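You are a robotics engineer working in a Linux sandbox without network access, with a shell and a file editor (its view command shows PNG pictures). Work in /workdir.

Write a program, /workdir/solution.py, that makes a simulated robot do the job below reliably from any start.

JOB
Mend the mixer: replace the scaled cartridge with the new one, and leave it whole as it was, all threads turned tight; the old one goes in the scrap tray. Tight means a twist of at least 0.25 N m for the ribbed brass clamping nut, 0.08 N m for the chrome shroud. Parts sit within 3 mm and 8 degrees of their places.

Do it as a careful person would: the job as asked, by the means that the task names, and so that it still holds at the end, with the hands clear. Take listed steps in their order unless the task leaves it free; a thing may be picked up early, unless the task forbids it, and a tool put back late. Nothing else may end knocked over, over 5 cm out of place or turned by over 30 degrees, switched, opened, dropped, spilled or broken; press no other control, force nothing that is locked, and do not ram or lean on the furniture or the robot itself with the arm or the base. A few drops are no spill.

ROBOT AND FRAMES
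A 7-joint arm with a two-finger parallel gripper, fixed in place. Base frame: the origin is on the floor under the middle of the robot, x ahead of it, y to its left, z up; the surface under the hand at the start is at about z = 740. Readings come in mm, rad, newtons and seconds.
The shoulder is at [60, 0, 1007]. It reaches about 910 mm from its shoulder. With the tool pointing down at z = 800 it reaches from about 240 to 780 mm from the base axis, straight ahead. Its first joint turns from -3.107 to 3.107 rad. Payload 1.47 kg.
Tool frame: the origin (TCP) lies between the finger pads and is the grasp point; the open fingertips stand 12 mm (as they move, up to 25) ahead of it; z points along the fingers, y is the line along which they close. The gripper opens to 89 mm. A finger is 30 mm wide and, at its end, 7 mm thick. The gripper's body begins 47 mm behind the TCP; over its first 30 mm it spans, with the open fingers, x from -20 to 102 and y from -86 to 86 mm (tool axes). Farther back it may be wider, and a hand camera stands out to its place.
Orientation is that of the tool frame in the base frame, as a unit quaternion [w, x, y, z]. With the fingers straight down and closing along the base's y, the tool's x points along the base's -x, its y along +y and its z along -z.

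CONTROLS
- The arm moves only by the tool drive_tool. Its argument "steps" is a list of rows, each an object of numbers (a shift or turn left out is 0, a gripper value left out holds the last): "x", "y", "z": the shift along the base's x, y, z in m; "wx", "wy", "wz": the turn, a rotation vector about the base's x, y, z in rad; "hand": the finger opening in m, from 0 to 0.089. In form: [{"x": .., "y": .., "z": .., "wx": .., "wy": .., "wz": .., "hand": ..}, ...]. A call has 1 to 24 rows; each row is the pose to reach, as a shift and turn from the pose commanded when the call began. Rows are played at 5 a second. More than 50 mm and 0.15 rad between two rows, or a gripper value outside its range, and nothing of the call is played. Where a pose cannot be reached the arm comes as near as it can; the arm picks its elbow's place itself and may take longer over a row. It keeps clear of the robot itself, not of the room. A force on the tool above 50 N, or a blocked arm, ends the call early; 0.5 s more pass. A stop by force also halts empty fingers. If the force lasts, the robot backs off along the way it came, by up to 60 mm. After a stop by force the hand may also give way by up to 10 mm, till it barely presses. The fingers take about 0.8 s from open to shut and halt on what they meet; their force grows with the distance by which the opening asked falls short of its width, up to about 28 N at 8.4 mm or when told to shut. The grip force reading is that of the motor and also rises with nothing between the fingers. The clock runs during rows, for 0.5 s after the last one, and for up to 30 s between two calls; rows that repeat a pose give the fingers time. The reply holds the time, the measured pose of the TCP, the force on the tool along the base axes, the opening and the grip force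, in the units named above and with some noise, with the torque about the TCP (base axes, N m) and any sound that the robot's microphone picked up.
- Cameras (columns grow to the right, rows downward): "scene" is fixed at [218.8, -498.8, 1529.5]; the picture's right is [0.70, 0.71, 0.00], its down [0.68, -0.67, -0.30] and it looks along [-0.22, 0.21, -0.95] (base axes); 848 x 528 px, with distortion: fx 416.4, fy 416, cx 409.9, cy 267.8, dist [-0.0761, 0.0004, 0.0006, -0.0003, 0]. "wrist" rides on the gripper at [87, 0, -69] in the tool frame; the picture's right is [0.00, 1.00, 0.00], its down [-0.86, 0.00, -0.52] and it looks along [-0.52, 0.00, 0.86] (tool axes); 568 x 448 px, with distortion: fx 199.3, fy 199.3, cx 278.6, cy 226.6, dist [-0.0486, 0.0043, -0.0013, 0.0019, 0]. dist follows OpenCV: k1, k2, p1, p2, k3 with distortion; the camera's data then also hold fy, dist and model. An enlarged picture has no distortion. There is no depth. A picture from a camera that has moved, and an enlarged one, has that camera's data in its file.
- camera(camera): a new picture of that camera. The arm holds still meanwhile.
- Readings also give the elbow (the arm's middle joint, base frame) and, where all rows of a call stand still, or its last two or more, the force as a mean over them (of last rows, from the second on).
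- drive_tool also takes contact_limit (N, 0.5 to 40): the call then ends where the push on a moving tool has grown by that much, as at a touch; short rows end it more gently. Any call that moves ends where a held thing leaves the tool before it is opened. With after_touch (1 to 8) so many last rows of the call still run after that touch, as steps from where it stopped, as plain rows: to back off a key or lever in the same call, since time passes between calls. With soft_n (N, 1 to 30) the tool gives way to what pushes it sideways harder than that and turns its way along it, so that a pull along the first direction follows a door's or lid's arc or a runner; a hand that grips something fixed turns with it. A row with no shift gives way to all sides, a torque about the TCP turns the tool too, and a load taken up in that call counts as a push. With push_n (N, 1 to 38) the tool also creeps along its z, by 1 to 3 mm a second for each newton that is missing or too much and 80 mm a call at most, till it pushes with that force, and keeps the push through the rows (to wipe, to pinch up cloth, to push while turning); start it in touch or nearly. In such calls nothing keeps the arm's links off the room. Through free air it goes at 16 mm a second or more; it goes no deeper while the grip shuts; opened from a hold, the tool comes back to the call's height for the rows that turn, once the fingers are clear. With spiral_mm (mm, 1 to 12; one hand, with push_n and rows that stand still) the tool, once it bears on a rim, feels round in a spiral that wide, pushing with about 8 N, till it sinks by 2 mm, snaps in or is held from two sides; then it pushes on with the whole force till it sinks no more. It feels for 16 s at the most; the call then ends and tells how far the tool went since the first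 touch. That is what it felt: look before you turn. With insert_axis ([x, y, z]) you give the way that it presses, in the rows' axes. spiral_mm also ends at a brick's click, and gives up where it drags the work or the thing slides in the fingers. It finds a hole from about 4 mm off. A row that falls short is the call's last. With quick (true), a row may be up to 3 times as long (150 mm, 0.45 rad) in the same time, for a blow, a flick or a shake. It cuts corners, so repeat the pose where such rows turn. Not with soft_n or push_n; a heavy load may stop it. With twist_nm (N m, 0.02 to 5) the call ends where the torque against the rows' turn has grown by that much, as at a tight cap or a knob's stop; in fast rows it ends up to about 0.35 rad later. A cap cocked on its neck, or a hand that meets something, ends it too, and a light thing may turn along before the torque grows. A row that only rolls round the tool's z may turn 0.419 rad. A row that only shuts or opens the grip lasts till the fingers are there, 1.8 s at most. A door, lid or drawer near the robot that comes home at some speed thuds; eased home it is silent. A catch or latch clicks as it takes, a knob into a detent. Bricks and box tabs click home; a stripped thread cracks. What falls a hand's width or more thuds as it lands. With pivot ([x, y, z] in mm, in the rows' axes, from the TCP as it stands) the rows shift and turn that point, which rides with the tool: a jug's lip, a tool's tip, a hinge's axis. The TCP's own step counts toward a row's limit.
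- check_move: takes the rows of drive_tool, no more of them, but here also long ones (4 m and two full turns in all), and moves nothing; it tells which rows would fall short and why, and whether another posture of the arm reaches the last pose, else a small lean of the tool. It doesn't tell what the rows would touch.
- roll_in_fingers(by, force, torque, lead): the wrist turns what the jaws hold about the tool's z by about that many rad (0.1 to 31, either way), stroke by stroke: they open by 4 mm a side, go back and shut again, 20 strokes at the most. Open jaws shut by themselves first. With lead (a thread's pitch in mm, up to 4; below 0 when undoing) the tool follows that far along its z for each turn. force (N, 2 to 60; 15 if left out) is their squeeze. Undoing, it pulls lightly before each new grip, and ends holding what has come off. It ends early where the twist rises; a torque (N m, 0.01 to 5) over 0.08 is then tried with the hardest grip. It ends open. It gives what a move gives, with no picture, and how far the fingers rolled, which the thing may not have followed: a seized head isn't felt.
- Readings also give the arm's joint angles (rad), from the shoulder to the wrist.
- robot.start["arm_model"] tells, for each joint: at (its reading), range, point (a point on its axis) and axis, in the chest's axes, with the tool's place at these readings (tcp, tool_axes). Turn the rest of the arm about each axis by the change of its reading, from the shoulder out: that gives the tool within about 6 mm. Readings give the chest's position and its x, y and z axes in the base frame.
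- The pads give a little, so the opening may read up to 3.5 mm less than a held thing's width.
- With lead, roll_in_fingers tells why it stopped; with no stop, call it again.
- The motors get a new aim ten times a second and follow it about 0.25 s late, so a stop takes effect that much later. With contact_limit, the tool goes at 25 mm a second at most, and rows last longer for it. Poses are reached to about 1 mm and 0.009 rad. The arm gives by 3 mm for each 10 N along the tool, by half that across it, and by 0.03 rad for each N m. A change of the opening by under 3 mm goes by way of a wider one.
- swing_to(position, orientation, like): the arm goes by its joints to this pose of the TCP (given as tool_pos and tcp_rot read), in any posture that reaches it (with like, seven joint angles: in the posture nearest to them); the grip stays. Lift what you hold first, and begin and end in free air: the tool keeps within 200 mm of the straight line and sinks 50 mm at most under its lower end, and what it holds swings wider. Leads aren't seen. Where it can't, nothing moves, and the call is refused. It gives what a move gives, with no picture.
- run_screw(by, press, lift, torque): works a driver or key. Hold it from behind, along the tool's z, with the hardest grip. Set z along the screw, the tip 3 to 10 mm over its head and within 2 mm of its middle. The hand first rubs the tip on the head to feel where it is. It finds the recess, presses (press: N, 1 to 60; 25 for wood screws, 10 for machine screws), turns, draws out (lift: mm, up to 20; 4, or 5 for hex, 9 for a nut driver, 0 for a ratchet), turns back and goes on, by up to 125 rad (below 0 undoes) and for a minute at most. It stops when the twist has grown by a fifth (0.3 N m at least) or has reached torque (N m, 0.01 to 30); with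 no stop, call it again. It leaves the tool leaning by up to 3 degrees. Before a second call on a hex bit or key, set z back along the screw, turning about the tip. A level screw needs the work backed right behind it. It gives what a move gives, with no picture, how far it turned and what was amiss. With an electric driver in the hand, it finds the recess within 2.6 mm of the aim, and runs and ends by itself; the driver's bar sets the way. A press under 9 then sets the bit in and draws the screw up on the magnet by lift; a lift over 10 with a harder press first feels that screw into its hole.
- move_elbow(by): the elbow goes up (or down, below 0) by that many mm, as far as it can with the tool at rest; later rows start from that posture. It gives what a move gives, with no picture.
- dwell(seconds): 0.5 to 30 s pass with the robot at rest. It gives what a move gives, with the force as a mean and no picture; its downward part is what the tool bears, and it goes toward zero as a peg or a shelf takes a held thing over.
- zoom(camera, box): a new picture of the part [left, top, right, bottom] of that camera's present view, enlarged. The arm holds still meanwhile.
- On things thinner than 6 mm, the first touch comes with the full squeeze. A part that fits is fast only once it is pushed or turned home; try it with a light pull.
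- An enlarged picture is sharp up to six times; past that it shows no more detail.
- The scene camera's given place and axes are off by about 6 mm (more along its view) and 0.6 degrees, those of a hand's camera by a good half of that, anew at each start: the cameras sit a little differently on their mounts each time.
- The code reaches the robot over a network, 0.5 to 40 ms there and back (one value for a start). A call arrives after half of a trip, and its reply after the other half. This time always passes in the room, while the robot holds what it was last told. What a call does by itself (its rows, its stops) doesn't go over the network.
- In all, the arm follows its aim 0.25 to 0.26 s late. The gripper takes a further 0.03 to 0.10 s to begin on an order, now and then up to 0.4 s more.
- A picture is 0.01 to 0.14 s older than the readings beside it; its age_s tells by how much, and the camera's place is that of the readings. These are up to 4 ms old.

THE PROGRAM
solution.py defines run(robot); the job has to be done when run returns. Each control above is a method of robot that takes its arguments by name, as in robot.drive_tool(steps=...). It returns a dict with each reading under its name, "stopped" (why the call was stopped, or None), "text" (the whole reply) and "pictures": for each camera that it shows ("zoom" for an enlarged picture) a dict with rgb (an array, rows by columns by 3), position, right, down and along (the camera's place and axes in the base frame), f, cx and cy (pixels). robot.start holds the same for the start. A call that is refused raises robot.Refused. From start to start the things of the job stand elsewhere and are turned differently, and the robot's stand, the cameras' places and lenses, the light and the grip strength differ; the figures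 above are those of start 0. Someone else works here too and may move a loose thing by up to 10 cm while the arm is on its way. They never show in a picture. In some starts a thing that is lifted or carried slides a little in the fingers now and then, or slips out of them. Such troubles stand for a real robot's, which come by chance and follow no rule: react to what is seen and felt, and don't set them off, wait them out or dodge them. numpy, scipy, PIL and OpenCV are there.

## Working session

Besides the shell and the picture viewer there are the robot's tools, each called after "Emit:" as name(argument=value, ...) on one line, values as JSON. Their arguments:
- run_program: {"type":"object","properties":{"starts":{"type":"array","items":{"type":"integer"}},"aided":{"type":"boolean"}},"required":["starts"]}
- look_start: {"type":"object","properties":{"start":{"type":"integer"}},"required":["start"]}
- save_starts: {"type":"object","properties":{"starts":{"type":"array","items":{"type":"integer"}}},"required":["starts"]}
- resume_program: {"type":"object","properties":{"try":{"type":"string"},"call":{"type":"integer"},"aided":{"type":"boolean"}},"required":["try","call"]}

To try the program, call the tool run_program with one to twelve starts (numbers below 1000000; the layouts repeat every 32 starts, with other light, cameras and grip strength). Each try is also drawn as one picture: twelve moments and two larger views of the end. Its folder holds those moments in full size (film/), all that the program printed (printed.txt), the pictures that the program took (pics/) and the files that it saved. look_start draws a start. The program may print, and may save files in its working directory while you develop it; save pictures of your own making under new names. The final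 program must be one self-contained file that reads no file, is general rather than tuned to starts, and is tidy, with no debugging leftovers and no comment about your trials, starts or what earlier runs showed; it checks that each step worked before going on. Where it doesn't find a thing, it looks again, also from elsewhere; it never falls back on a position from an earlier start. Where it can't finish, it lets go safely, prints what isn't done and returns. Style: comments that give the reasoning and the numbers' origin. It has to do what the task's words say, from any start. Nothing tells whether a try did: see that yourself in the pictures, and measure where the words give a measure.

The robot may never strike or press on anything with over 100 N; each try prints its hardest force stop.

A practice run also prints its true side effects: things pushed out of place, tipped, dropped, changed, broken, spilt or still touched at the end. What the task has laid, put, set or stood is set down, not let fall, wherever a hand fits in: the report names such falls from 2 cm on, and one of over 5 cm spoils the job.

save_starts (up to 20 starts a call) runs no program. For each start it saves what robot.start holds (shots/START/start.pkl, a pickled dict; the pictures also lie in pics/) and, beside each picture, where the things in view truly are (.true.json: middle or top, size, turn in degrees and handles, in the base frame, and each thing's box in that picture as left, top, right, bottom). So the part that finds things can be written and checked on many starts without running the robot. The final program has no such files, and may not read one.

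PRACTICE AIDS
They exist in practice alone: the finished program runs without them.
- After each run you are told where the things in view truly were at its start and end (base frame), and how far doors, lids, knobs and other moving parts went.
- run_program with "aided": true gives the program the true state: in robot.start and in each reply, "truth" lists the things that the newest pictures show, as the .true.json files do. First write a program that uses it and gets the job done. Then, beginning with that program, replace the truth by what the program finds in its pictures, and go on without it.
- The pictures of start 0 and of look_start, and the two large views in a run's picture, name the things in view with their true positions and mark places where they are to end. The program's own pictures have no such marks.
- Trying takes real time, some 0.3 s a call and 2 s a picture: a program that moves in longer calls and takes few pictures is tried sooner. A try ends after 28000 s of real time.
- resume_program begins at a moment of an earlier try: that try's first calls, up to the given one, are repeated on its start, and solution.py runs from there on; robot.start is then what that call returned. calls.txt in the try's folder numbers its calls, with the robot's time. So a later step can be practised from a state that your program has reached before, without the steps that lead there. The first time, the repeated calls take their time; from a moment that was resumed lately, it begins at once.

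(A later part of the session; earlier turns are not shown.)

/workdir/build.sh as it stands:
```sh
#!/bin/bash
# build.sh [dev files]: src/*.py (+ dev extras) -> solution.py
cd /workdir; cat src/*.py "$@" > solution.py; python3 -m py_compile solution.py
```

```bash
cd /workdir; ./build.sh; awk 'length>120{print FILENAME":"FNR": "length}' src/*.py; grep -c -i -e truth -e "dev only" solution.py; md5sum solution.py; rm -rf src_039; cp -r src src_039
```

```text
0
22d90fc29b9c50b16e12e59b802aeff1  solution.py
```

Emit:
run_program(starts=[224,225,226,227,228,229,230,231,232,233,234,235], aided=false)

```text
start 224: the program ran to its end; ended at 838 s after 355 calls; force stops 0; side effects: none; picture: runs/039_start224/film.png
truly, at the start (base frame, mm): new cartridge middle [70.0, -549.0, 776.0], turned 177.0 degrees; chrome mixer lever middle [279.0, -515.0, 891.0], turned -180.0 degrees; chrome shroud middle [250.0, -515.0, 847.0], turned 180.0 degrees; scrap top [40.0, -417.0, 744.0], turned 69.0 degrees
truly, at the end (base frame, mm): chrome mixer lever middle [279.0, -516.0, 891.0], turned 179.0 degrees; chrome shroud middle [250.0, -515.0, 847.0], turned -18.0 degrees; scaled cartridge middle [42.0, -416.0, 780.0], turned 67.0 degrees; scrap top [40.0, -417.0, 744.0], turned 69.0 degrees; scrap tray middle [40.0, -417.0, 757.0], turned 69.0 degrees
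The mixer is mended.

start 225: the program ran to its end; ended at 924 s after 393 calls; force stops 0; side effects: none; picture: runs/039_start225/film.png
truly, at the start (base frame, mm): new cartridge middle [561.0, 423.0, 776.0], turned -116.0 degrees; chrome mixer lever middle [450.0, 491.0, 891.0], turned -45.0 degrees; chrome shroud middle [470.0, 470.0, 847.0], turned -45.0 degrees; scrap top [668.0, 313.0, 744.0], turned -58.0 degrees
truly, at the end (base frame, mm): chrome mixer lever middle [449.0, 491.0, 891.0], turned -44.0 degrees; chrome shroud middle [470.0, 470.0, 847.0], turned 111.0 degrees; scaled cartridge middle [666.0, 314.0, 780.0], turned -156.0 degrees; scrap top [668.0, 313.0, 744.0], turned -58.0 degrees; scrap tray middle [668.0, 313.0, 757.0], turned -58.0 degrees
The mixer is mended.

start 226: the program ran to its end; ended at 911 s after 375 calls; force stops 0; side effects: none; picture: runs/039_start226/film.png
truly, at the start (base frame, mm): new cartridge middle [274.0, -606.0, 776.0], turned -1.0 degrees; chrome mixer lever middle [379.0, -515.0, 891.0], turned -180.0 degrees; chrome shroud middle [350.0, -515.0, 847.0], turned 180.0 degrees; scrap top [57.0, -535.0, 744.0], turned 175.0 degrees; scrap tray middle [57.0, -535.0, 757.0], turned 175.0 degrees
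truly, at the end (base frame, mm): chrome mixer lever middle [379.0, -516.0, 891.0], turned 179.0 degrees; chrome shroud middle [350.0, -515.0, 847.0], turned -19.0 degrees; scaled cartridge middle [55.0, -534.0, 780.0], turned -120.0 degrees; scrap top [57.0, -535.0, 744.0], turned 175.0 degrees; scrap tray middle [57.0, -535.0, 757.0], turned 175.0 degrees
The mixer is mended.

start 227: the program ran to its end; ended at 1327 s after 505 calls; force stops 0; side effects: none; picture: runs/039_start227/film.png
truly, at the start (base frame, mm): new cartridge middle [415.0, 219.0, 776.0], turned 45.0 degrees; chrome mixer lever middle [565.0, 429.0, 891.0], turned -90.0 degrees; chrome shroud middle [565.0, 400.0, 847.0], turned -90.0 degrees; scrap top [622.0, 220.0, 744.0], turned -77.0 degrees; scrap tray middle [622.0, 220.0, 757.0], turned -77.0 degrees
truly, at the end (base frame, mm): chrome mixer lever middle [565.0, 430.0, 891.0], turned -89.0 degrees; chrome shroud middle [565.0, 400.0, 847.0], turned -101.0 degrees; scaled cartridge middle [622.0, 223.0, 780.0], turned 162.0 degrees; scrap top [622.0, 220.0, 744.0], turned -77.0 degrees; scrap tray middle [622.0, 220.0, 757.0], turned -77.0 degrees
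lever: the part slipped out of the fingers
The mixer is mended.

start 228: the program ran to its end; ended at 936 s after 387 calls; force stops 0; side effects: none; picture: runs/039_start228/film.png
truly, at the start (base frame, mm): new cartridge middle [377.0, -585.0, 776.0], turned -146.0 degrees; chrome mixer lever middle [349.0, -520.0, 891.0], turned -135.0 degrees; chrome shroud middle [329.0, -541.0, 847.0], turned -135.0 degrees; scrap top [98.0, -659.0, 744.0], turned -126.0 degrees; scrap tray middle [98.0, -659.0, 757.0], turned -126.0 degrees
truly, at the end (base frame, mm): chrome mixer lever middle [349.0, -521.0, 891.0], turned -135.0 degrees; chrome shroud middle [329.0, -541.0, 847.0], turned 26.0 degrees; scaled cartridge middle [100.0, -657.0, 780.0], turned 112.0 degrees; scrap top [98.0, -659.0, 744.0], turned -126.0 degrees; scrap tray middle [98.0, -659.0, 757.0], turned -126.0 degrees; leaflet middle [648.0, -472.0, 873.0], turned -138.0 degrees
slip washer: the part slipped out of the fingers
The mixer is mended.

start 229: the program ran to its end; ended at 1017 s after 422 calls; force stops 0; side effects: none; picture: runs/039_start229/film.png
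truly, at the start (base frame, mm): new cartridge middle [452.0, 411.0, 776.0], turned 107.0 degrees; chrome mixer lever middle [565.0, 479.0, 891.0], turned -90.0 degrees; chrome shroud middle [565.0, 450.0, 847.0], turned -90.0 degrees; scrap top [603.0, 209.0, 744.0], turned -127.0 degrees
truly, at the end (base frame, mm): chrome mixer lever middle [565.0, 479.0, 891.0], turned -91.0 degrees; chrome shroud middle [565.0, 450.0, 847.0], turned -114.0 degrees; scaled cartridge middle [602.0, 210.0, 780.0], turned 159.0 degrees; scrap top [603.0, 209.0, 744.0], turned -127.0 degrees; scrap tray middle [603.0, 209.0, 757.0], turned -127.0 degrees
lever: the fingers do not hold the lever
The mixer is mended.

start 230: the program ran to its end; ended at 932 s after 408 calls; force stops 0; side effects: none; picture: runs/039_start230/film.png
truly, at the start (base frame, mm): new cartridge middle [503.0, 351.0, 776.0], turned -87.0 degrees; chrome mixer lever middle [615.0, 380.0, 891.0], turned -90.0 degrees; chrome shroud middle [615.0, 350.0, 847.0], turned -90.0 degrees; scrap top [536.0, 145.0, 744.0], turned -123.0 degrees
truly, at the end (base frame, mm): chrome mixer lever middle [615.0, 380.0, 891.0], turned -90.0 degrees; chrome shroud middle [615.0, 350.0, 847.0], turned 68.0 degrees; scaled cartridge middle [535.0, 144.0, 780.0], turned -15.0 degrees; scrap top [536.0, 145.0, 744.0], turned -123.0 degrees; scrap tray middle [536.0, 145.0, 757.0], turned -123.0 degrees
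The mixer is mended.

start 231: the program ran to its end; ended at 1020 s after 400 calls; force stops 0; side effects: none; picture: runs/039_start231/film.png
truly, at the start (base frame, mm): new cartridge middle [725.0, 274.0, 776.0], turned 12.0 degrees; chrome mixer lever middle [615.0, 280.0, 891.0], turned -90.0 degrees; chrome shroud middle [615.0, 250.0, 847.0], turned -90.0 degrees; scrap top [578.0, 69.0, 744.0], turned 32.0 degrees; scrap tray middle [578.0, 69.0, 757.0], turned 32.0 degrees
truly, at the end (base frame, mm): chrome mixer lever middle [615.0, 279.0, 891.0], turned -90.0 degrees; chrome shroud middle [615.0, 250.0, 847.0], turned 72.0 degrees; scaled cartridge middle [580.0, 70.0, 780.0], turned 162.0 degrees; scrap top [578.0, 69.0, 744.0], turned 32.0 degrees; scrap tray middle [578.0, 69.0, 757.0], turned 32.0 degrees
lever: the fingers do not hold the lever
The mixer is mended.

start 232: the program ran to its end; ended at 892 s after 373 calls; force stops 0; side effects: none; picture: runs/039_start232/film.png
truly, at the start (base frame, mm): new cartridge middle [448.0, -436.0, 776.0], turned 141.0 degrees; chrome mixer lever middle [562.0, -308.0, 891.0], turned -135.0 degrees; chrome shroud middle [541.0, -329.0, 847.0], turned -135.0 degrees; scrap top [443.0, -613.0, 744.0], turned -138.0 degrees
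truly, at the end (base frame, mm): chrome mixer lever middle [561.0, -308.0, 891.0], turned -135.0 degrees; chrome shroud middle [541.0, -329.0, 847.0], turned 27.0 degrees; scaled cartridge middle [444.0, -616.0, 780.0], turned -68.0 degrees; scrap top [443.0, -613.0, 744.0], turned -138.0 degrees; scrap tray middle [443.0, -613.0, 757.0], turned -138.0 degrees
The mixer is mended.

start 233: the program ran to its end; ended at 945 s after 386 calls; force stops 0; side effects: none; picture: runs/039_start233/film.png
truly, at the start (base frame, mm): new cartridge middle [408.0, 191.0, 776.0], turned 164.0 degrees; chrome mixer lever middle [565.0, 379.0, 891.0], turned -90.0 degrees; chrome shroud middle [565.0, 350.0, 847.0], turned -90.0 degrees; scrap top [664.0, 61.0, 744.0], turned -118.0 degrees
truly, at the end (base frame, mm): chrome mixer lever middle [566.0, 379.0, 891.0], turned -91.0 degrees; chrome shroud middle [565.0, 350.0, 847.0], turned 75.0 degrees; scaled cartridge middle [660.0, 59.0, 780.0], turned -75.0 degrees; scrap top [664.0, 61.0, 744.0], turned -118.0 degrees; scrap tray middle [664.0, 61.0, 757.0], turned -118.0 degrees
slip washer: the part slipped out of the fingers
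clamping nut: the fingers met something on their way to the clamping nut
The mixer is mended.

start 234: the program ran to its end; ended at 903 s after 391 calls; force stops 0; side effects: none; picture: runs/039_start234/film.png
truly, at the start (base frame, mm): new cartridge middle [521.0, 117.0, 776.0], turned -45.0 degrees; chrome mixer lever middle [615.0, 280.0, 891.0], turned -90.0 degrees; chrome shroud middle [615.0, 250.0, 847.0], turned -90.0 degrees; scrap top [761.0, 193.0, 744.0], turned 113.0 degrees
truly, at the end (base frame, mm): chrome mixer lever middle [616.0, 280.0, 891.0], turned -91.0 degrees; chrome shroud middle [615.0, 250.0, 847.0], turned 67.0 degrees; scaled cartridge middle [762.0, 197.0, 780.0], turned 170.0 degrees; scrap top [761.0, 193.0, 744.0], turned 113.0 degrees; scrap tray middle [761.0, 193.0, 757.0], turned 113.0 degrees
The mixer is mended.

start 235: the program ran to its end; ended at 972 s after 434 calls; force stops 0; side effects: none; picture: runs/039_start235/film.png
truly, at the start (base frame, mm): new cartridge middle [450.0, 135.0, 776.0], turned 45.0 degrees; chrome mixer lever middle [565.0, 329.0, 891.0], turned -90.0 degrees; chrome shroud middle [565.0, 300.0, 847.0], turned -90.0 degrees; scrap top [620.0, 11.0, 744.0], turned -77.0 degrees; scrap tray middle [620.0, 11.0, 757.0], turned -77.0 degrees
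truly, at the end (base frame, mm): chrome mixer lever middle [565.0, 330.0, 891.0], turned -90.0 degrees; chrome shroud middle [565.0, 300.0, 847.0], turned 71.0 degrees; scaled cartridge middle [623.0, 14.0, 780.0], turned 152.0 degrees; scrap top [620.0, 11.0, 744.0], turned -77.0 degrees; scrap tray middle [620.0, 11.0, 757.0], turned -77.0 degrees
The mixer is mended.
```

```bash
cd /workdir && md5sum solution.py && ls runs | tail -20 && ls runs/039_start227
```

```text
22d90fc29b9c50b16e12e59b802aeff1  solution.py
038_start105
038_start106
038_start107
038_start119
038_start122
038_start96
038_start98
038_start99
039_start224
039_start225
039_start226
039_start227
039_start228
039_start229
039_start230
039_start231
039_start232
039_start233
039_start234
039_start235
calls.txt
film
film.png
pics
printed.txt
solution.py
```

View /workdir/runs/039_start227/film.png

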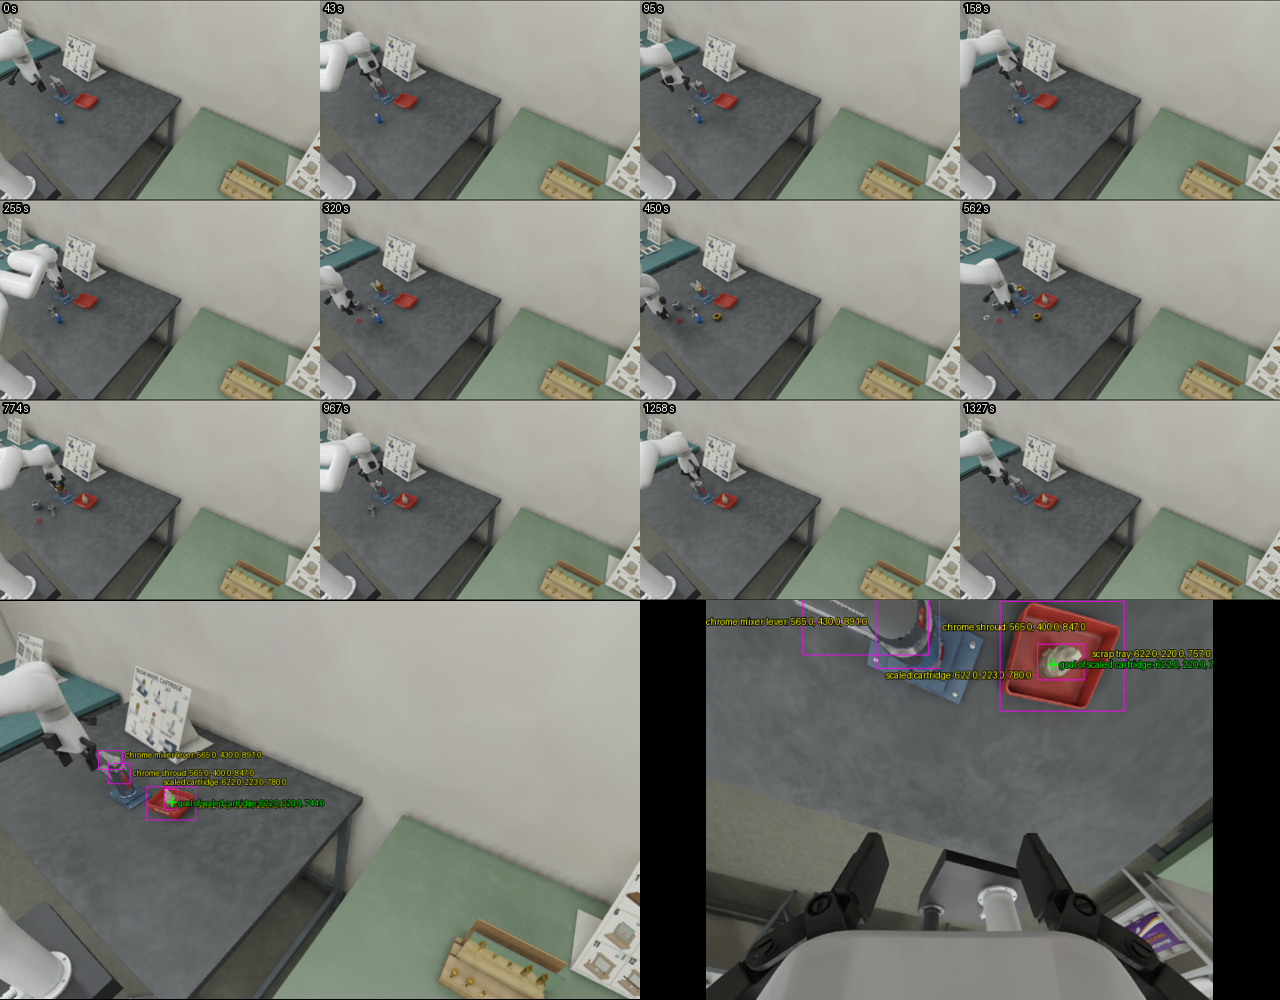

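Emit:
run_program(starts=[236,237,238,239,240,241,242,243,244,245,246,247])

```text
start 236: the program ran to its end; ended at 868 s after 354 calls; force stops 0; side effects: none; picture: runs/040_start236/film.png
truly, at the start (base frame, mm): new cartridge middle [187.0, -487.0, 776.0], turned 89.0 degrees; chrome mixer lever middle [429.0, -515.0, 891.0], turned -180.0 degrees; chrome shroud middle [400.0, -515.0, 847.0], turned 180.0 degrees; scrap top [140.0, -601.0, 744.0], turned -26.0 degrees
truly, at the end (base frame, mm): chrome mixer lever middle [429.0, -515.0, 891.0], turned -180.0 degrees; chrome shroud middle [400.0, -515.0, 847.0], turned -21.0 degrees; scaled cartridge middle [138.0, -600.0, 780.0], turned -116.0 degrees; scrap top [140.0, -601.0, 744.0], turned -26.0 degrees; scrap tray middle [140.0, -601.0, 757.0], turned -26.0 degrees
The mixer is mended.

start 237: the program ran to its end; ended at 912 s after 388 calls; force stops 0; side effects: none; picture: runs/040_start237/film.png
truly, at the start (base frame, mm): new cartridge middle [113.0, -646.0, 776.0], turned 81.0 degrees; chrome mixer lever middle [279.0, -615.0, 891.0], turned -180.0 degrees; chrome shroud middle [250.0, -615.0, 847.0], turned 180.0 degrees; scrap top [-17.0, -651.0, 744.0], turned -173.0 degrees
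truly, at the end (base frame, mm): chrome mixer lever middle [279.0, -616.0, 891.0], turned -180.0 degrees; chrome shroud middle [250.0, -615.0, 847.0], turned -20.0 degrees; scaled cartridge middle [-18.0, -649.0, 780.0], turned -114.0 degrees; scrap top [-17.0, -651.0, 744.0], turned -173.0 degrees; scrap tray middle [-17.0, -651.0, 757.0], turned -173.0 degrees
The mixer is mended.

start 238: the program ran to its end; ended at 974 s after 425 calls; force stops 0; side effects: none; picture: runs/040_start238/film.png
truly, at the start (base frame, mm): new cartridge middle [497.0, 267.0, 776.0], turned 23.0 degrees; chrome mixer lever middle [565.0, 429.0, 891.0], turned -90.0 degrees; chrome shroud middle [565.0, 400.0, 847.0], turned -90.0 degrees; scrap top [645.0, 158.0, 744.0], turned -99.0 degrees; scrap tray middle [645.0, 158.0, 757.0], turned -99.0 degrees
truly, at the end (base frame, mm): chrome mixer lever middle [565.0, 430.0, 891.0], turned -89.0 degrees; chrome shroud middle [565.0, 400.0, 847.0], turned 66.0 degrees; scaled cartridge middle [646.0, 160.0, 780.0], turned 154.0 degrees; scrap top [645.0, 158.0, 744.0], turned -99.0 degrees; scrap tray middle [645.0, 158.0, 757.0], turned -99.0 degrees
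The mixer is mended.

start 239: the program ran to its end; ended at 866 s after 360 calls; force stops 0; side effects: none; picture: runs/040_start239/film.png
truly, at the start (base frame, mm): new cartridge middle [618.0, -380.0, 776.0], turned 149.0 degrees; chrome mixer lever middle [668.0, -202.0, 891.0], turned -135.0 degrees; chrome shroud middle [647.0, -223.0, 847.0], turned -135.0 degrees; scrap top [457.0, -332.0, 744.0], turned -107.0 degrees; scrap tray middle [457.0, -332.0, 757.0], turned -107.0 degrees
truly, at the end (base frame, mm): chrome mixer lever middle [668.0, -202.0, 891.0], turned -134.0 degrees; chrome shroud middle [647.0, -223.0, 847.0], turned 24.0 degrees; scaled cartridge middle [458.0, -332.0, 780.0], turned 116.0 degrees; scrap top [457.0, -332.0, 744.0], turned -107.0 degrees; scrap tray middle [457.0, -332.0, 757.0], turned -107.0 degrees
The mixer is mended.

start 240: the program ran to its end; ended at 902 s after 388 calls; force stops 0; side effects: none; picture: runs/040_start240/film.png
truly, at the start (base frame, mm): new cartridge middle [183.0, -437.0, 776.0], turned -68.0 degrees; chrome mixer lever middle [329.0, -515.0, 891.0], turned -180.0 degrees; chrome shroud middle [300.0, -515.0, 847.0], turned 180.0 degrees; scrap top [-3.0, -485.0, 744.0], turned -145.0 degrees; scrap tray middle [-3.0, -485.0, 757.0], turned -145.0 degrees
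truly, at the end (base frame, mm): chrome mixer lever middle [329.0, -515.0, 891.0], turned 180.0 degrees; chrome shroud middle [300.0, -515.0, 847.0], turned -20.0 degrees; scaled cartridge middle [-3.0, -487.0, 780.0], turned 57.0 degrees; scrap top [-3.0, -485.0, 744.0], turned -145.0 degrees; scrap tray middle [-3.0, -485.0, 757.0], turned -145.0 degrees
The mixer is mended.

start 241: the program ran to its end; ended at 906 s after 371 calls; force stops 0; side effects: none; picture: runs/040_start241/film.png
truly, at the start (base frame, mm): new cartridge middle [578.0, 194.0, 776.0], turned -59.0 degrees; chrome mixer lever middle [615.0, 330.0, 891.0], turned -90.0 degrees; chrome shroud middle [615.0, 300.0, 847.0], turned -90.0 degrees; scrap top [696.0, 67.0, 744.0], turned 67.0 degrees
truly, at the end (base frame, mm): chrome mixer lever middle [615.0, 330.0, 891.0], turned -90.0 degrees; chrome shroud middle [615.0, 300.0, 847.0], turned 70.0 degrees; scaled cartridge middle [697.0, 69.0, 780.0], turned 158.0 degrees; scrap top [696.0, 67.0, 744.0], turned 67.0 degrees; scrap tray middle [696.0, 67.0, 757.0], turned 67.0 degrees
The mixer is mended.

start 242: the program ran to its end; ended at 1449 s after 568 calls; force stops 0; side effects: none; picture: runs/040_start242/film.png
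truly, at the start (base frame, mm): new cartridge middle [158.0, -515.0, 776.0], turned -144.0 degrees; chrome mixer lever middle [329.0, -515.0, 891.0], turned -180.0 degrees; chrome shroud middle [300.0, -515.0, 847.0], turned 180.0 degrees; scrap top [96.0, -648.0, 744.0], turned -64.0 degrees; scrap tray middle [96.0, -648.0, 757.0], turned -64.0 degrees
truly, at the end (base frame, mm): chrome mixer lever middle [329.0, -515.0, 891.0], turned -180.0 degrees; chrome shroud middle [300.0, -515.0, 847.0], turned -30.0 degrees; scaled cartridge middle [98.0, -647.0, 780.0], turned 68.0 degrees; scrap top [96.0, -648.0, 744.0], turned -64.0 degrees; scrap tray middle [96.0, -648.0, 757.0], turned -64.0 degrees
lever: the part slipped out of the fingers
The mixer is mended.

start 243: the program ran to its end; ended at 913 s after 382 calls; force stops 0; side effects: none; picture: runs/040_start243/film.png
truly, at the start (base frame, mm): new cartridge middle [542.0, 392.0, 776.0], turned -66.0 degrees; chrome mixer lever middle [615.0, 380.0, 891.0], turned -90.0 degrees; chrome shroud middle [615.0, 350.0, 847.0], turned -90.0 degrees; scrap top [685.0, 180.0, 744.0], turned -158.0 degrees
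truly, at the end (base frame, mm): chrome mixer lever middle [615.0, 379.0, 891.0], turned -90.0 degrees; chrome shroud middle [615.0, 350.0, 847.0], turned 66.0 degrees; scaled cartridge middle [686.0, 182.0, 780.0], turned 164.0 degrees; scrap top [685.0, 180.0, 744.0], turned -158.0 degrees; scrap tray middle [685.0, 180.0, 757.0], turned -158.0 degrees
The mixer is mended.

start 244: the program ran to its end; ended at 933 s after 392 calls; force stops 0; side effects: none; picture: runs/040_start244/film.png
truly, at the start (base frame, mm): new cartridge middle [266.0, -450.0, 776.0], turned 164.0 degrees; chrome mixer lever middle [379.0, -515.0, 891.0], turned -180.0 degrees; chrome shroud middle [350.0, -515.0, 847.0], turned 180.0 degrees; scrap top [165.0, -598.0, 744.0], turned 151.0 degrees; scrap tray middle [165.0, -598.0, 757.0], turned 151.0 degrees
truly, at the end (base frame, mm): chrome mixer lever middle [379.0, -515.0, 891.0], turned -179.0 degrees; chrome shroud middle [350.0, -515.0, 847.0], turned -19.0 degrees; scaled cartridge middle [165.0, -598.0, 780.0], turned 70.0 degrees; scrap top [165.0, -598.0, 744.0], turned 151.0 degrees; scrap tray middle [165.0, -598.0, 757.0], turned 151.0 degrees
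The mixer is mended.

start 245: the program ran to its end; ended at 976 s after 412 calls; force stops 0; side effects: none; picture: runs/040_start245/film.png
truly, at the start (base frame, mm): new cartridge middle [451.0, 402.0, 776.0], turned 33.0 degrees; chrome mixer lever middle [565.0, 379.0, 891.0], turned -90.0 degrees; chrome shroud middle [565.0, 350.0, 847.0], turned -90.0 degrees; scrap top [666.0, 91.0, 744.0], turned -70.0 degrees
truly, at the end (base frame, mm): chrome mixer lever middle [565.0, 380.0, 891.0], turned -91.0 degrees; chrome shroud middle [565.0, 350.0, 847.0], turned -115.0 degrees; scaled cartridge middle [669.0, 93.0, 780.0], turned 154.0 degrees; scrap top [667.0, 91.0, 744.0], turned -70.0 degrees; scrap tray middle [667.0, 91.0, 757.0], turned -70.0 degrees
The mixer is mended.

start 246: the program ran to its end; ended at 951 s after 407 calls; force stops 0; side effects: none; picture: runs/040_start246/film.png
truly, at the start (base frame, mm): new cartridge middle [341.0, -407.0, 776.0], turned 158.0 degrees; chrome mixer lever middle [379.0, -515.0, 891.0], turned -180.0 degrees; chrome shroud middle [350.0, -515.0, 847.0], turned 180.0 degrees; scrap top [222.0, -396.0, 744.0], turned -120.0 degrees; scrap tray middle [222.0, -396.0, 757.0], turned -120.0 degrees
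truly, at the end (base frame, mm): chrome mixer lever middle [380.0, -515.0, 891.0], turned -180.0 degrees; chrome shroud middle [350.0, -515.0, 847.0], turned -21.0 degrees; scaled cartridge middle [221.0, -396.0, 780.0], turned -97.0 degrees; scrap top [222.0, -396.0, 744.0], turned -120.0 degrees; scrap tray middle [222.0, -396.0, 757.0], turned -120.0 degrees
The mixer is mended.

start 247: the program ran to its end; ended at 1003 s after 412 calls; force stops 0; side effects: none; picture: runs/040_start247/film.png
truly, at the start (base frame, mm): new cartridge middle [745.0, -278.0, 776.0], turned -93.0 degrees; chrome mixer lever middle [703.0, -167.0, 891.0], turned -135.0 degrees; chrome shroud middle [682.0, -188.0, 847.0], turned -135.0 degrees; scrap top [498.0, -255.0, 744.0], turned -162.0 degrees; scrap tray middle [498.0, -255.0, 757.0], turned -162.0 degrees
truly, at the end (base frame, mm): chrome mixer lever middle [703.0, -167.0, 891.0], turned -134.0 degrees; chrome shroud middle [682.0, -188.0, 847.0], turned 25.0 degrees; scaled cartridge middle [499.0, -255.0, 780.0], turned 122.0 degrees; scrap top [498.0, -255.0, 744.0], turned -162.0 degrees; scrap tray middle [498.0, -255.0, 757.0], turned -162.0 degrees
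The mixer is mended.
```

```bash
cd /workdir && md5sum solution.py && grep -n "roll_in\|twist" runs/040_start245/calls.txt | cut -c1-220 | tail -40
```

```text
22d90fc29b9c50b16e12e59b802aeff1  solution.py
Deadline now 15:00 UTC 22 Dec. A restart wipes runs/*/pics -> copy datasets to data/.
Rivets fitted: (63,33) z 746.55, residual 0.06mm, but plate pose differs 1-2mm/0.3deg from truth at random per start (cause not known yet).
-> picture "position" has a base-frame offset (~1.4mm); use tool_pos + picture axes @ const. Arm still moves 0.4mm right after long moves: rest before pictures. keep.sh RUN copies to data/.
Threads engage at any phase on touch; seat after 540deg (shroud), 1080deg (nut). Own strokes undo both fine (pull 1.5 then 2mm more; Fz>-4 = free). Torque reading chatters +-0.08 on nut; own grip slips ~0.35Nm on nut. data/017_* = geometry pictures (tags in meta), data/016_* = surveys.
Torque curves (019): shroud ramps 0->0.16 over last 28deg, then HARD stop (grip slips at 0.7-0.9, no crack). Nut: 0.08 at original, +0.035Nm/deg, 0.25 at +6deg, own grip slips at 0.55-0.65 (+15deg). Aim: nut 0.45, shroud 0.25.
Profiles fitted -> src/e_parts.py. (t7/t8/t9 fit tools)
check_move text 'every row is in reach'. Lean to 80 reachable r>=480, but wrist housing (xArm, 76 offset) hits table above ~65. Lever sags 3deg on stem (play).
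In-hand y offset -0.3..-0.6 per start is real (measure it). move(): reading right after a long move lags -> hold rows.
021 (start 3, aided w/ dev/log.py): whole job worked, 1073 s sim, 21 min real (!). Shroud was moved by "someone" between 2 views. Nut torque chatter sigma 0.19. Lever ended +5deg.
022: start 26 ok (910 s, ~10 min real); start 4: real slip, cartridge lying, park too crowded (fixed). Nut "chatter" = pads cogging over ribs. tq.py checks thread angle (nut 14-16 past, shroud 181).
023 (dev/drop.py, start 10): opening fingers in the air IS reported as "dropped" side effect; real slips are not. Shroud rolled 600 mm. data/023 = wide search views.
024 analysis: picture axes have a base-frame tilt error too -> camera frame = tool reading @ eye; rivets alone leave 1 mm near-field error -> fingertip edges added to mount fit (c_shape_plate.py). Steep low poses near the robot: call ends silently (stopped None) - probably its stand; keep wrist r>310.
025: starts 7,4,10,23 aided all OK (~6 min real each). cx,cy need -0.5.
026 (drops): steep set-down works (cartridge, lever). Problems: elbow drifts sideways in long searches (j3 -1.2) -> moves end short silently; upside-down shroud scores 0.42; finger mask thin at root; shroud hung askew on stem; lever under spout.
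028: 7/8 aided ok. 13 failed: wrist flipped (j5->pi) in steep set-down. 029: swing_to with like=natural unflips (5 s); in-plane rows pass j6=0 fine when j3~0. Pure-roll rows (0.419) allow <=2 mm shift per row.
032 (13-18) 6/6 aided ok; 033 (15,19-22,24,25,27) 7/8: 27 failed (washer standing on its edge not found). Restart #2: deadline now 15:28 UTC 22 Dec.
034: on-edge rings, too_low check on mixer, spiral repeat, unscrew rise check (src_033 = before).
034 (27,1,5,28-31) 7/7 aided ok, 3.5 min real each.
035 (7 dev drops each; 27,5,13,2): 3 of 28 drops ended in a crowd (no grip; rams at 52-67 N), 1 off table, lever leaning on rivet hard to find. Real slips: 11 in 41 runs, none landed <100 mm from axis.
036: src_035 = before crowd handling (fetch grips, make_room, gentle travel). mc.py/mc2.py = offline Monte Carlo of grips (9% of drops had no grip before).
037: drop build re-test after flank / fetch fixes
037: 2/3 with 7 drops; 27: shroud fell back on stem, not looked for (fixed). in-hand fit: slides to 24, free fit only if <0.47
038: 12/12 aided (96,98-100,102-107,119,122)
039: first clean unaided build (src_039), starts 224..
```

View /workdir/runs/040_start242/film.png

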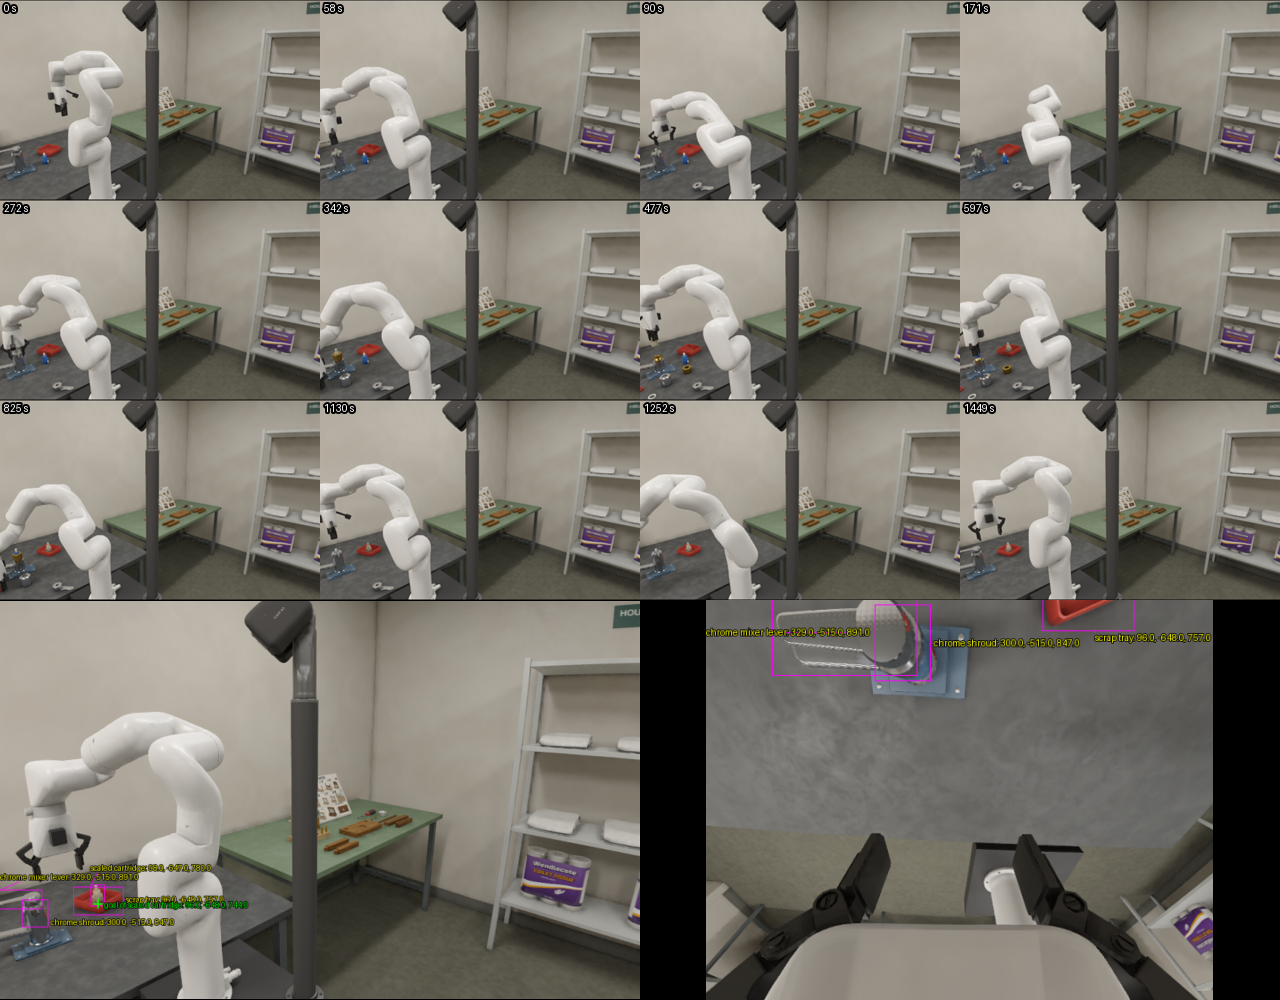

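View /workdir/runs/040_start245/film.png

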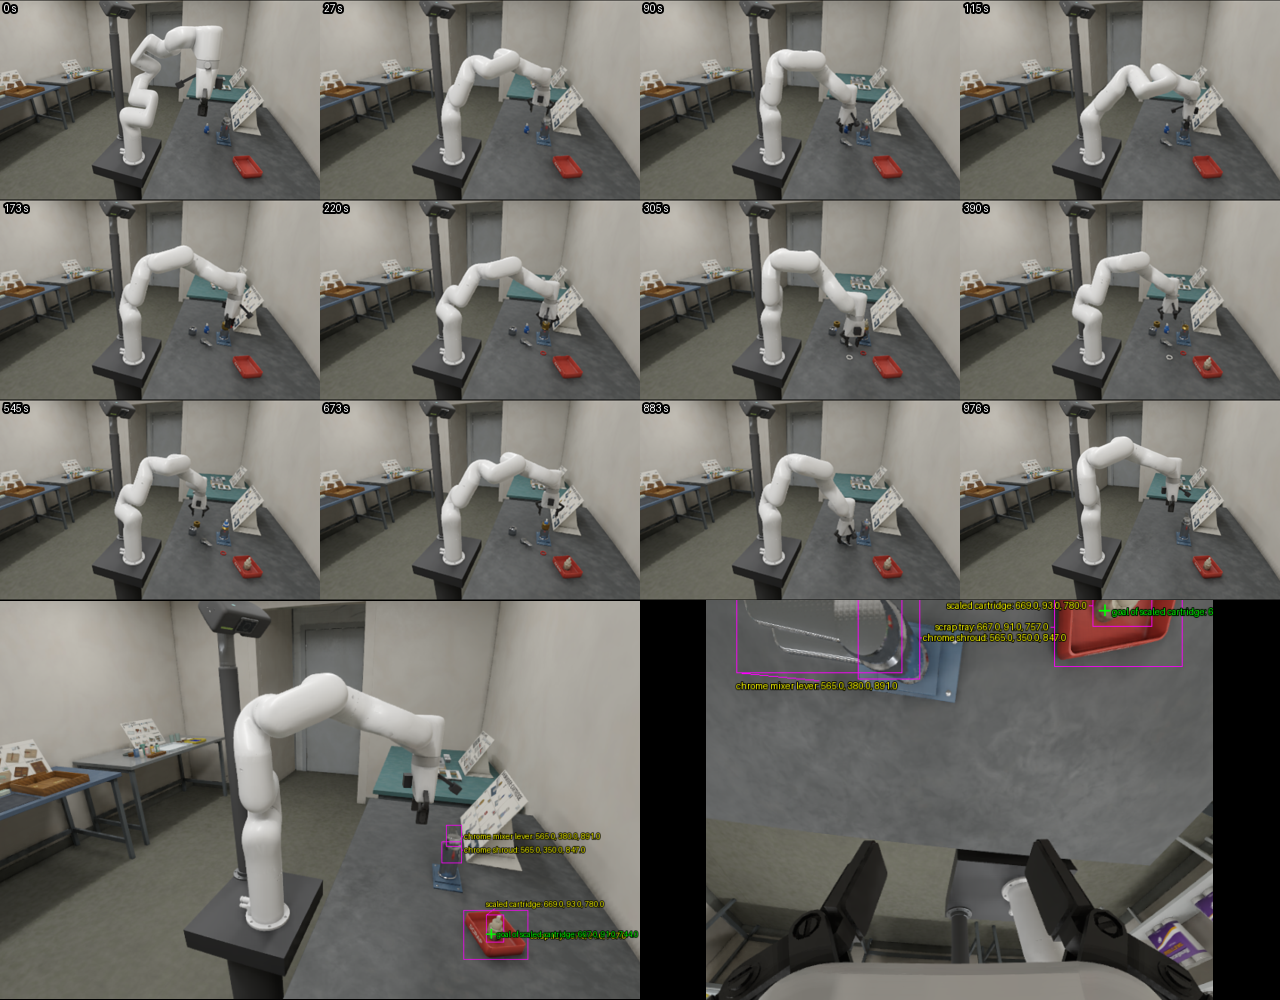

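```bash
cd /workdir; head -5 runs/040_start245/calls.txt | cut -c1-300; echo; sed -n 300,400p runs/040_start245/calls.txt | cut -c1-200; ls runs/040_start245 runs/040_start245/pics | head -30
```

```text
1 2.4 s swing_to
2 3.4 s swing_to
3 4.5 s swing_to
4 7.2 s drive_tool
5 10.8 s swing_to

300 705.8 s drive_tool
301 708.2 s drive_tool
302 708.2 s zoom
303 709.6 s drive_tool
304 710.7 s drive_tool
305 711.8 s drive_tool
306 714.2 s drive_tool
307 715.3 s drive_tool
308 716.4 s drive_tool
309 717.5 s drive_tool
310 720.1 s drive_tool
311 721.8 s drive_tool
312 723.0 s drive_tool
313 724.5 s drive_tool
314 728.2 s drive_tool
315 728.2 s zoom
316 732.7 s drive_tool
317 732.7 s zoom
318 736.7 s drive_tool
319 736.7 s zoom
320 741.2 s drive_tool
321 741.2 s zoom
322 750.6 s drive_tool
323 754.3 s drive_tool
324 755.4 s drive_tool
325 756.8 s drive_tool
326 761.4 s drive_tool
327 765.0 s drive_tool
328 770.3 s drive_tool
329 774.0 s drive_tool
330 775.1 s drive_tool
331 775.1 s zoom
332 776.6 s drive_tool
333 777.7 s drive_tool
334 778.8 s drive_tool
335 781.8 s drive_tool
336 782.9 s drive_tool
337 784.0 s drive_tool
338 785.1 s drive_tool
339 786.9 s drive_tool
340 793.9 s drive_tool
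341 798.2 s drive_tool
342 799.4 s drive_tool
343 800.5 s drive_tool
344 801.6 s drive_tool
345 803.0 s drive_tool
346 807.3 s drive_tool
347 811.6 s drive_tool
348 816.2 s drive_tool
349 817.3 s drive_tool
350 818.4 s drive_tool
351 819.7 s drive_tool
352 824.1 s drive_tool
353 827.4 s drive_tool
354 828.5 s drive_tool
355 829.6 s drive_tool
356 830.7 s drive_tool
357 831.9 s drive_tool
358 833.0 s drive_tool
359 834.7 s drive_tool
360 837.7 s drive_tool
361 837.7 s zoom
362 842.2 s drive_tool
363 842.2 s zoom
364 847.1 s drive_tool
365 848.2 s swing_to
366 849.5 s drive_tool
367 849.5 s zoom
368 850.6 s swing_to
369 855.2 s drive_tool
370 855.3 s zoom
371 859.9 s drive_tool
372 859.9 s zoom
373 877.2 s drive_tool
374 881.5 s drive_tool
375 882.6 s drive_tool
376 883.7 s drive_tool
377 884.9 s drive_tool
378 886.2 s drive_tool
379 890.8 s drive_tool
380 893.4 s drive_tool
381 898.7 s drive_tool
382 899.5 s drive_tool
383 900.6 s drive_tool
384 900.6 s zoom
385 902.0 s drive_tool
386 903.1 s drive_tool
387 904.2 s drive_tool
388 905.9 s drive_tool
389 907.1 s drive_tool
390 908.2 s drive_tool
391 910.7 s drive_tool
392 912.7 s drive_tool
393 913.8 s drive_tool
394 915.8 s drive_tool
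395 917.1 s drive_tool
396 920.2 s drive_tool
397 920.2 s zoom
398 924.9 s drive_tool
399 924.9 s zoom
400 929.6 s drive_tool
runs/040_start245:
calls.txt
film
film.png
pics
printed.txt
solution.py

runs/040_start245/pics:
000_scene.json
000_scene.png
000_wrist.json
000_wrist.png
009_wrist.json
009_wrist.png
010_zoom.json
010_zoom.png
013_wrist.json
013_wrist.png
014_zoom.json
014_zoom.png
016_wrist.json
016_wrist.png
017_zoom.json
017_zoom.png
020_wrist.json
020_wrist.png
021_zoom.json
021_zoom.png
023_wrist.json
```

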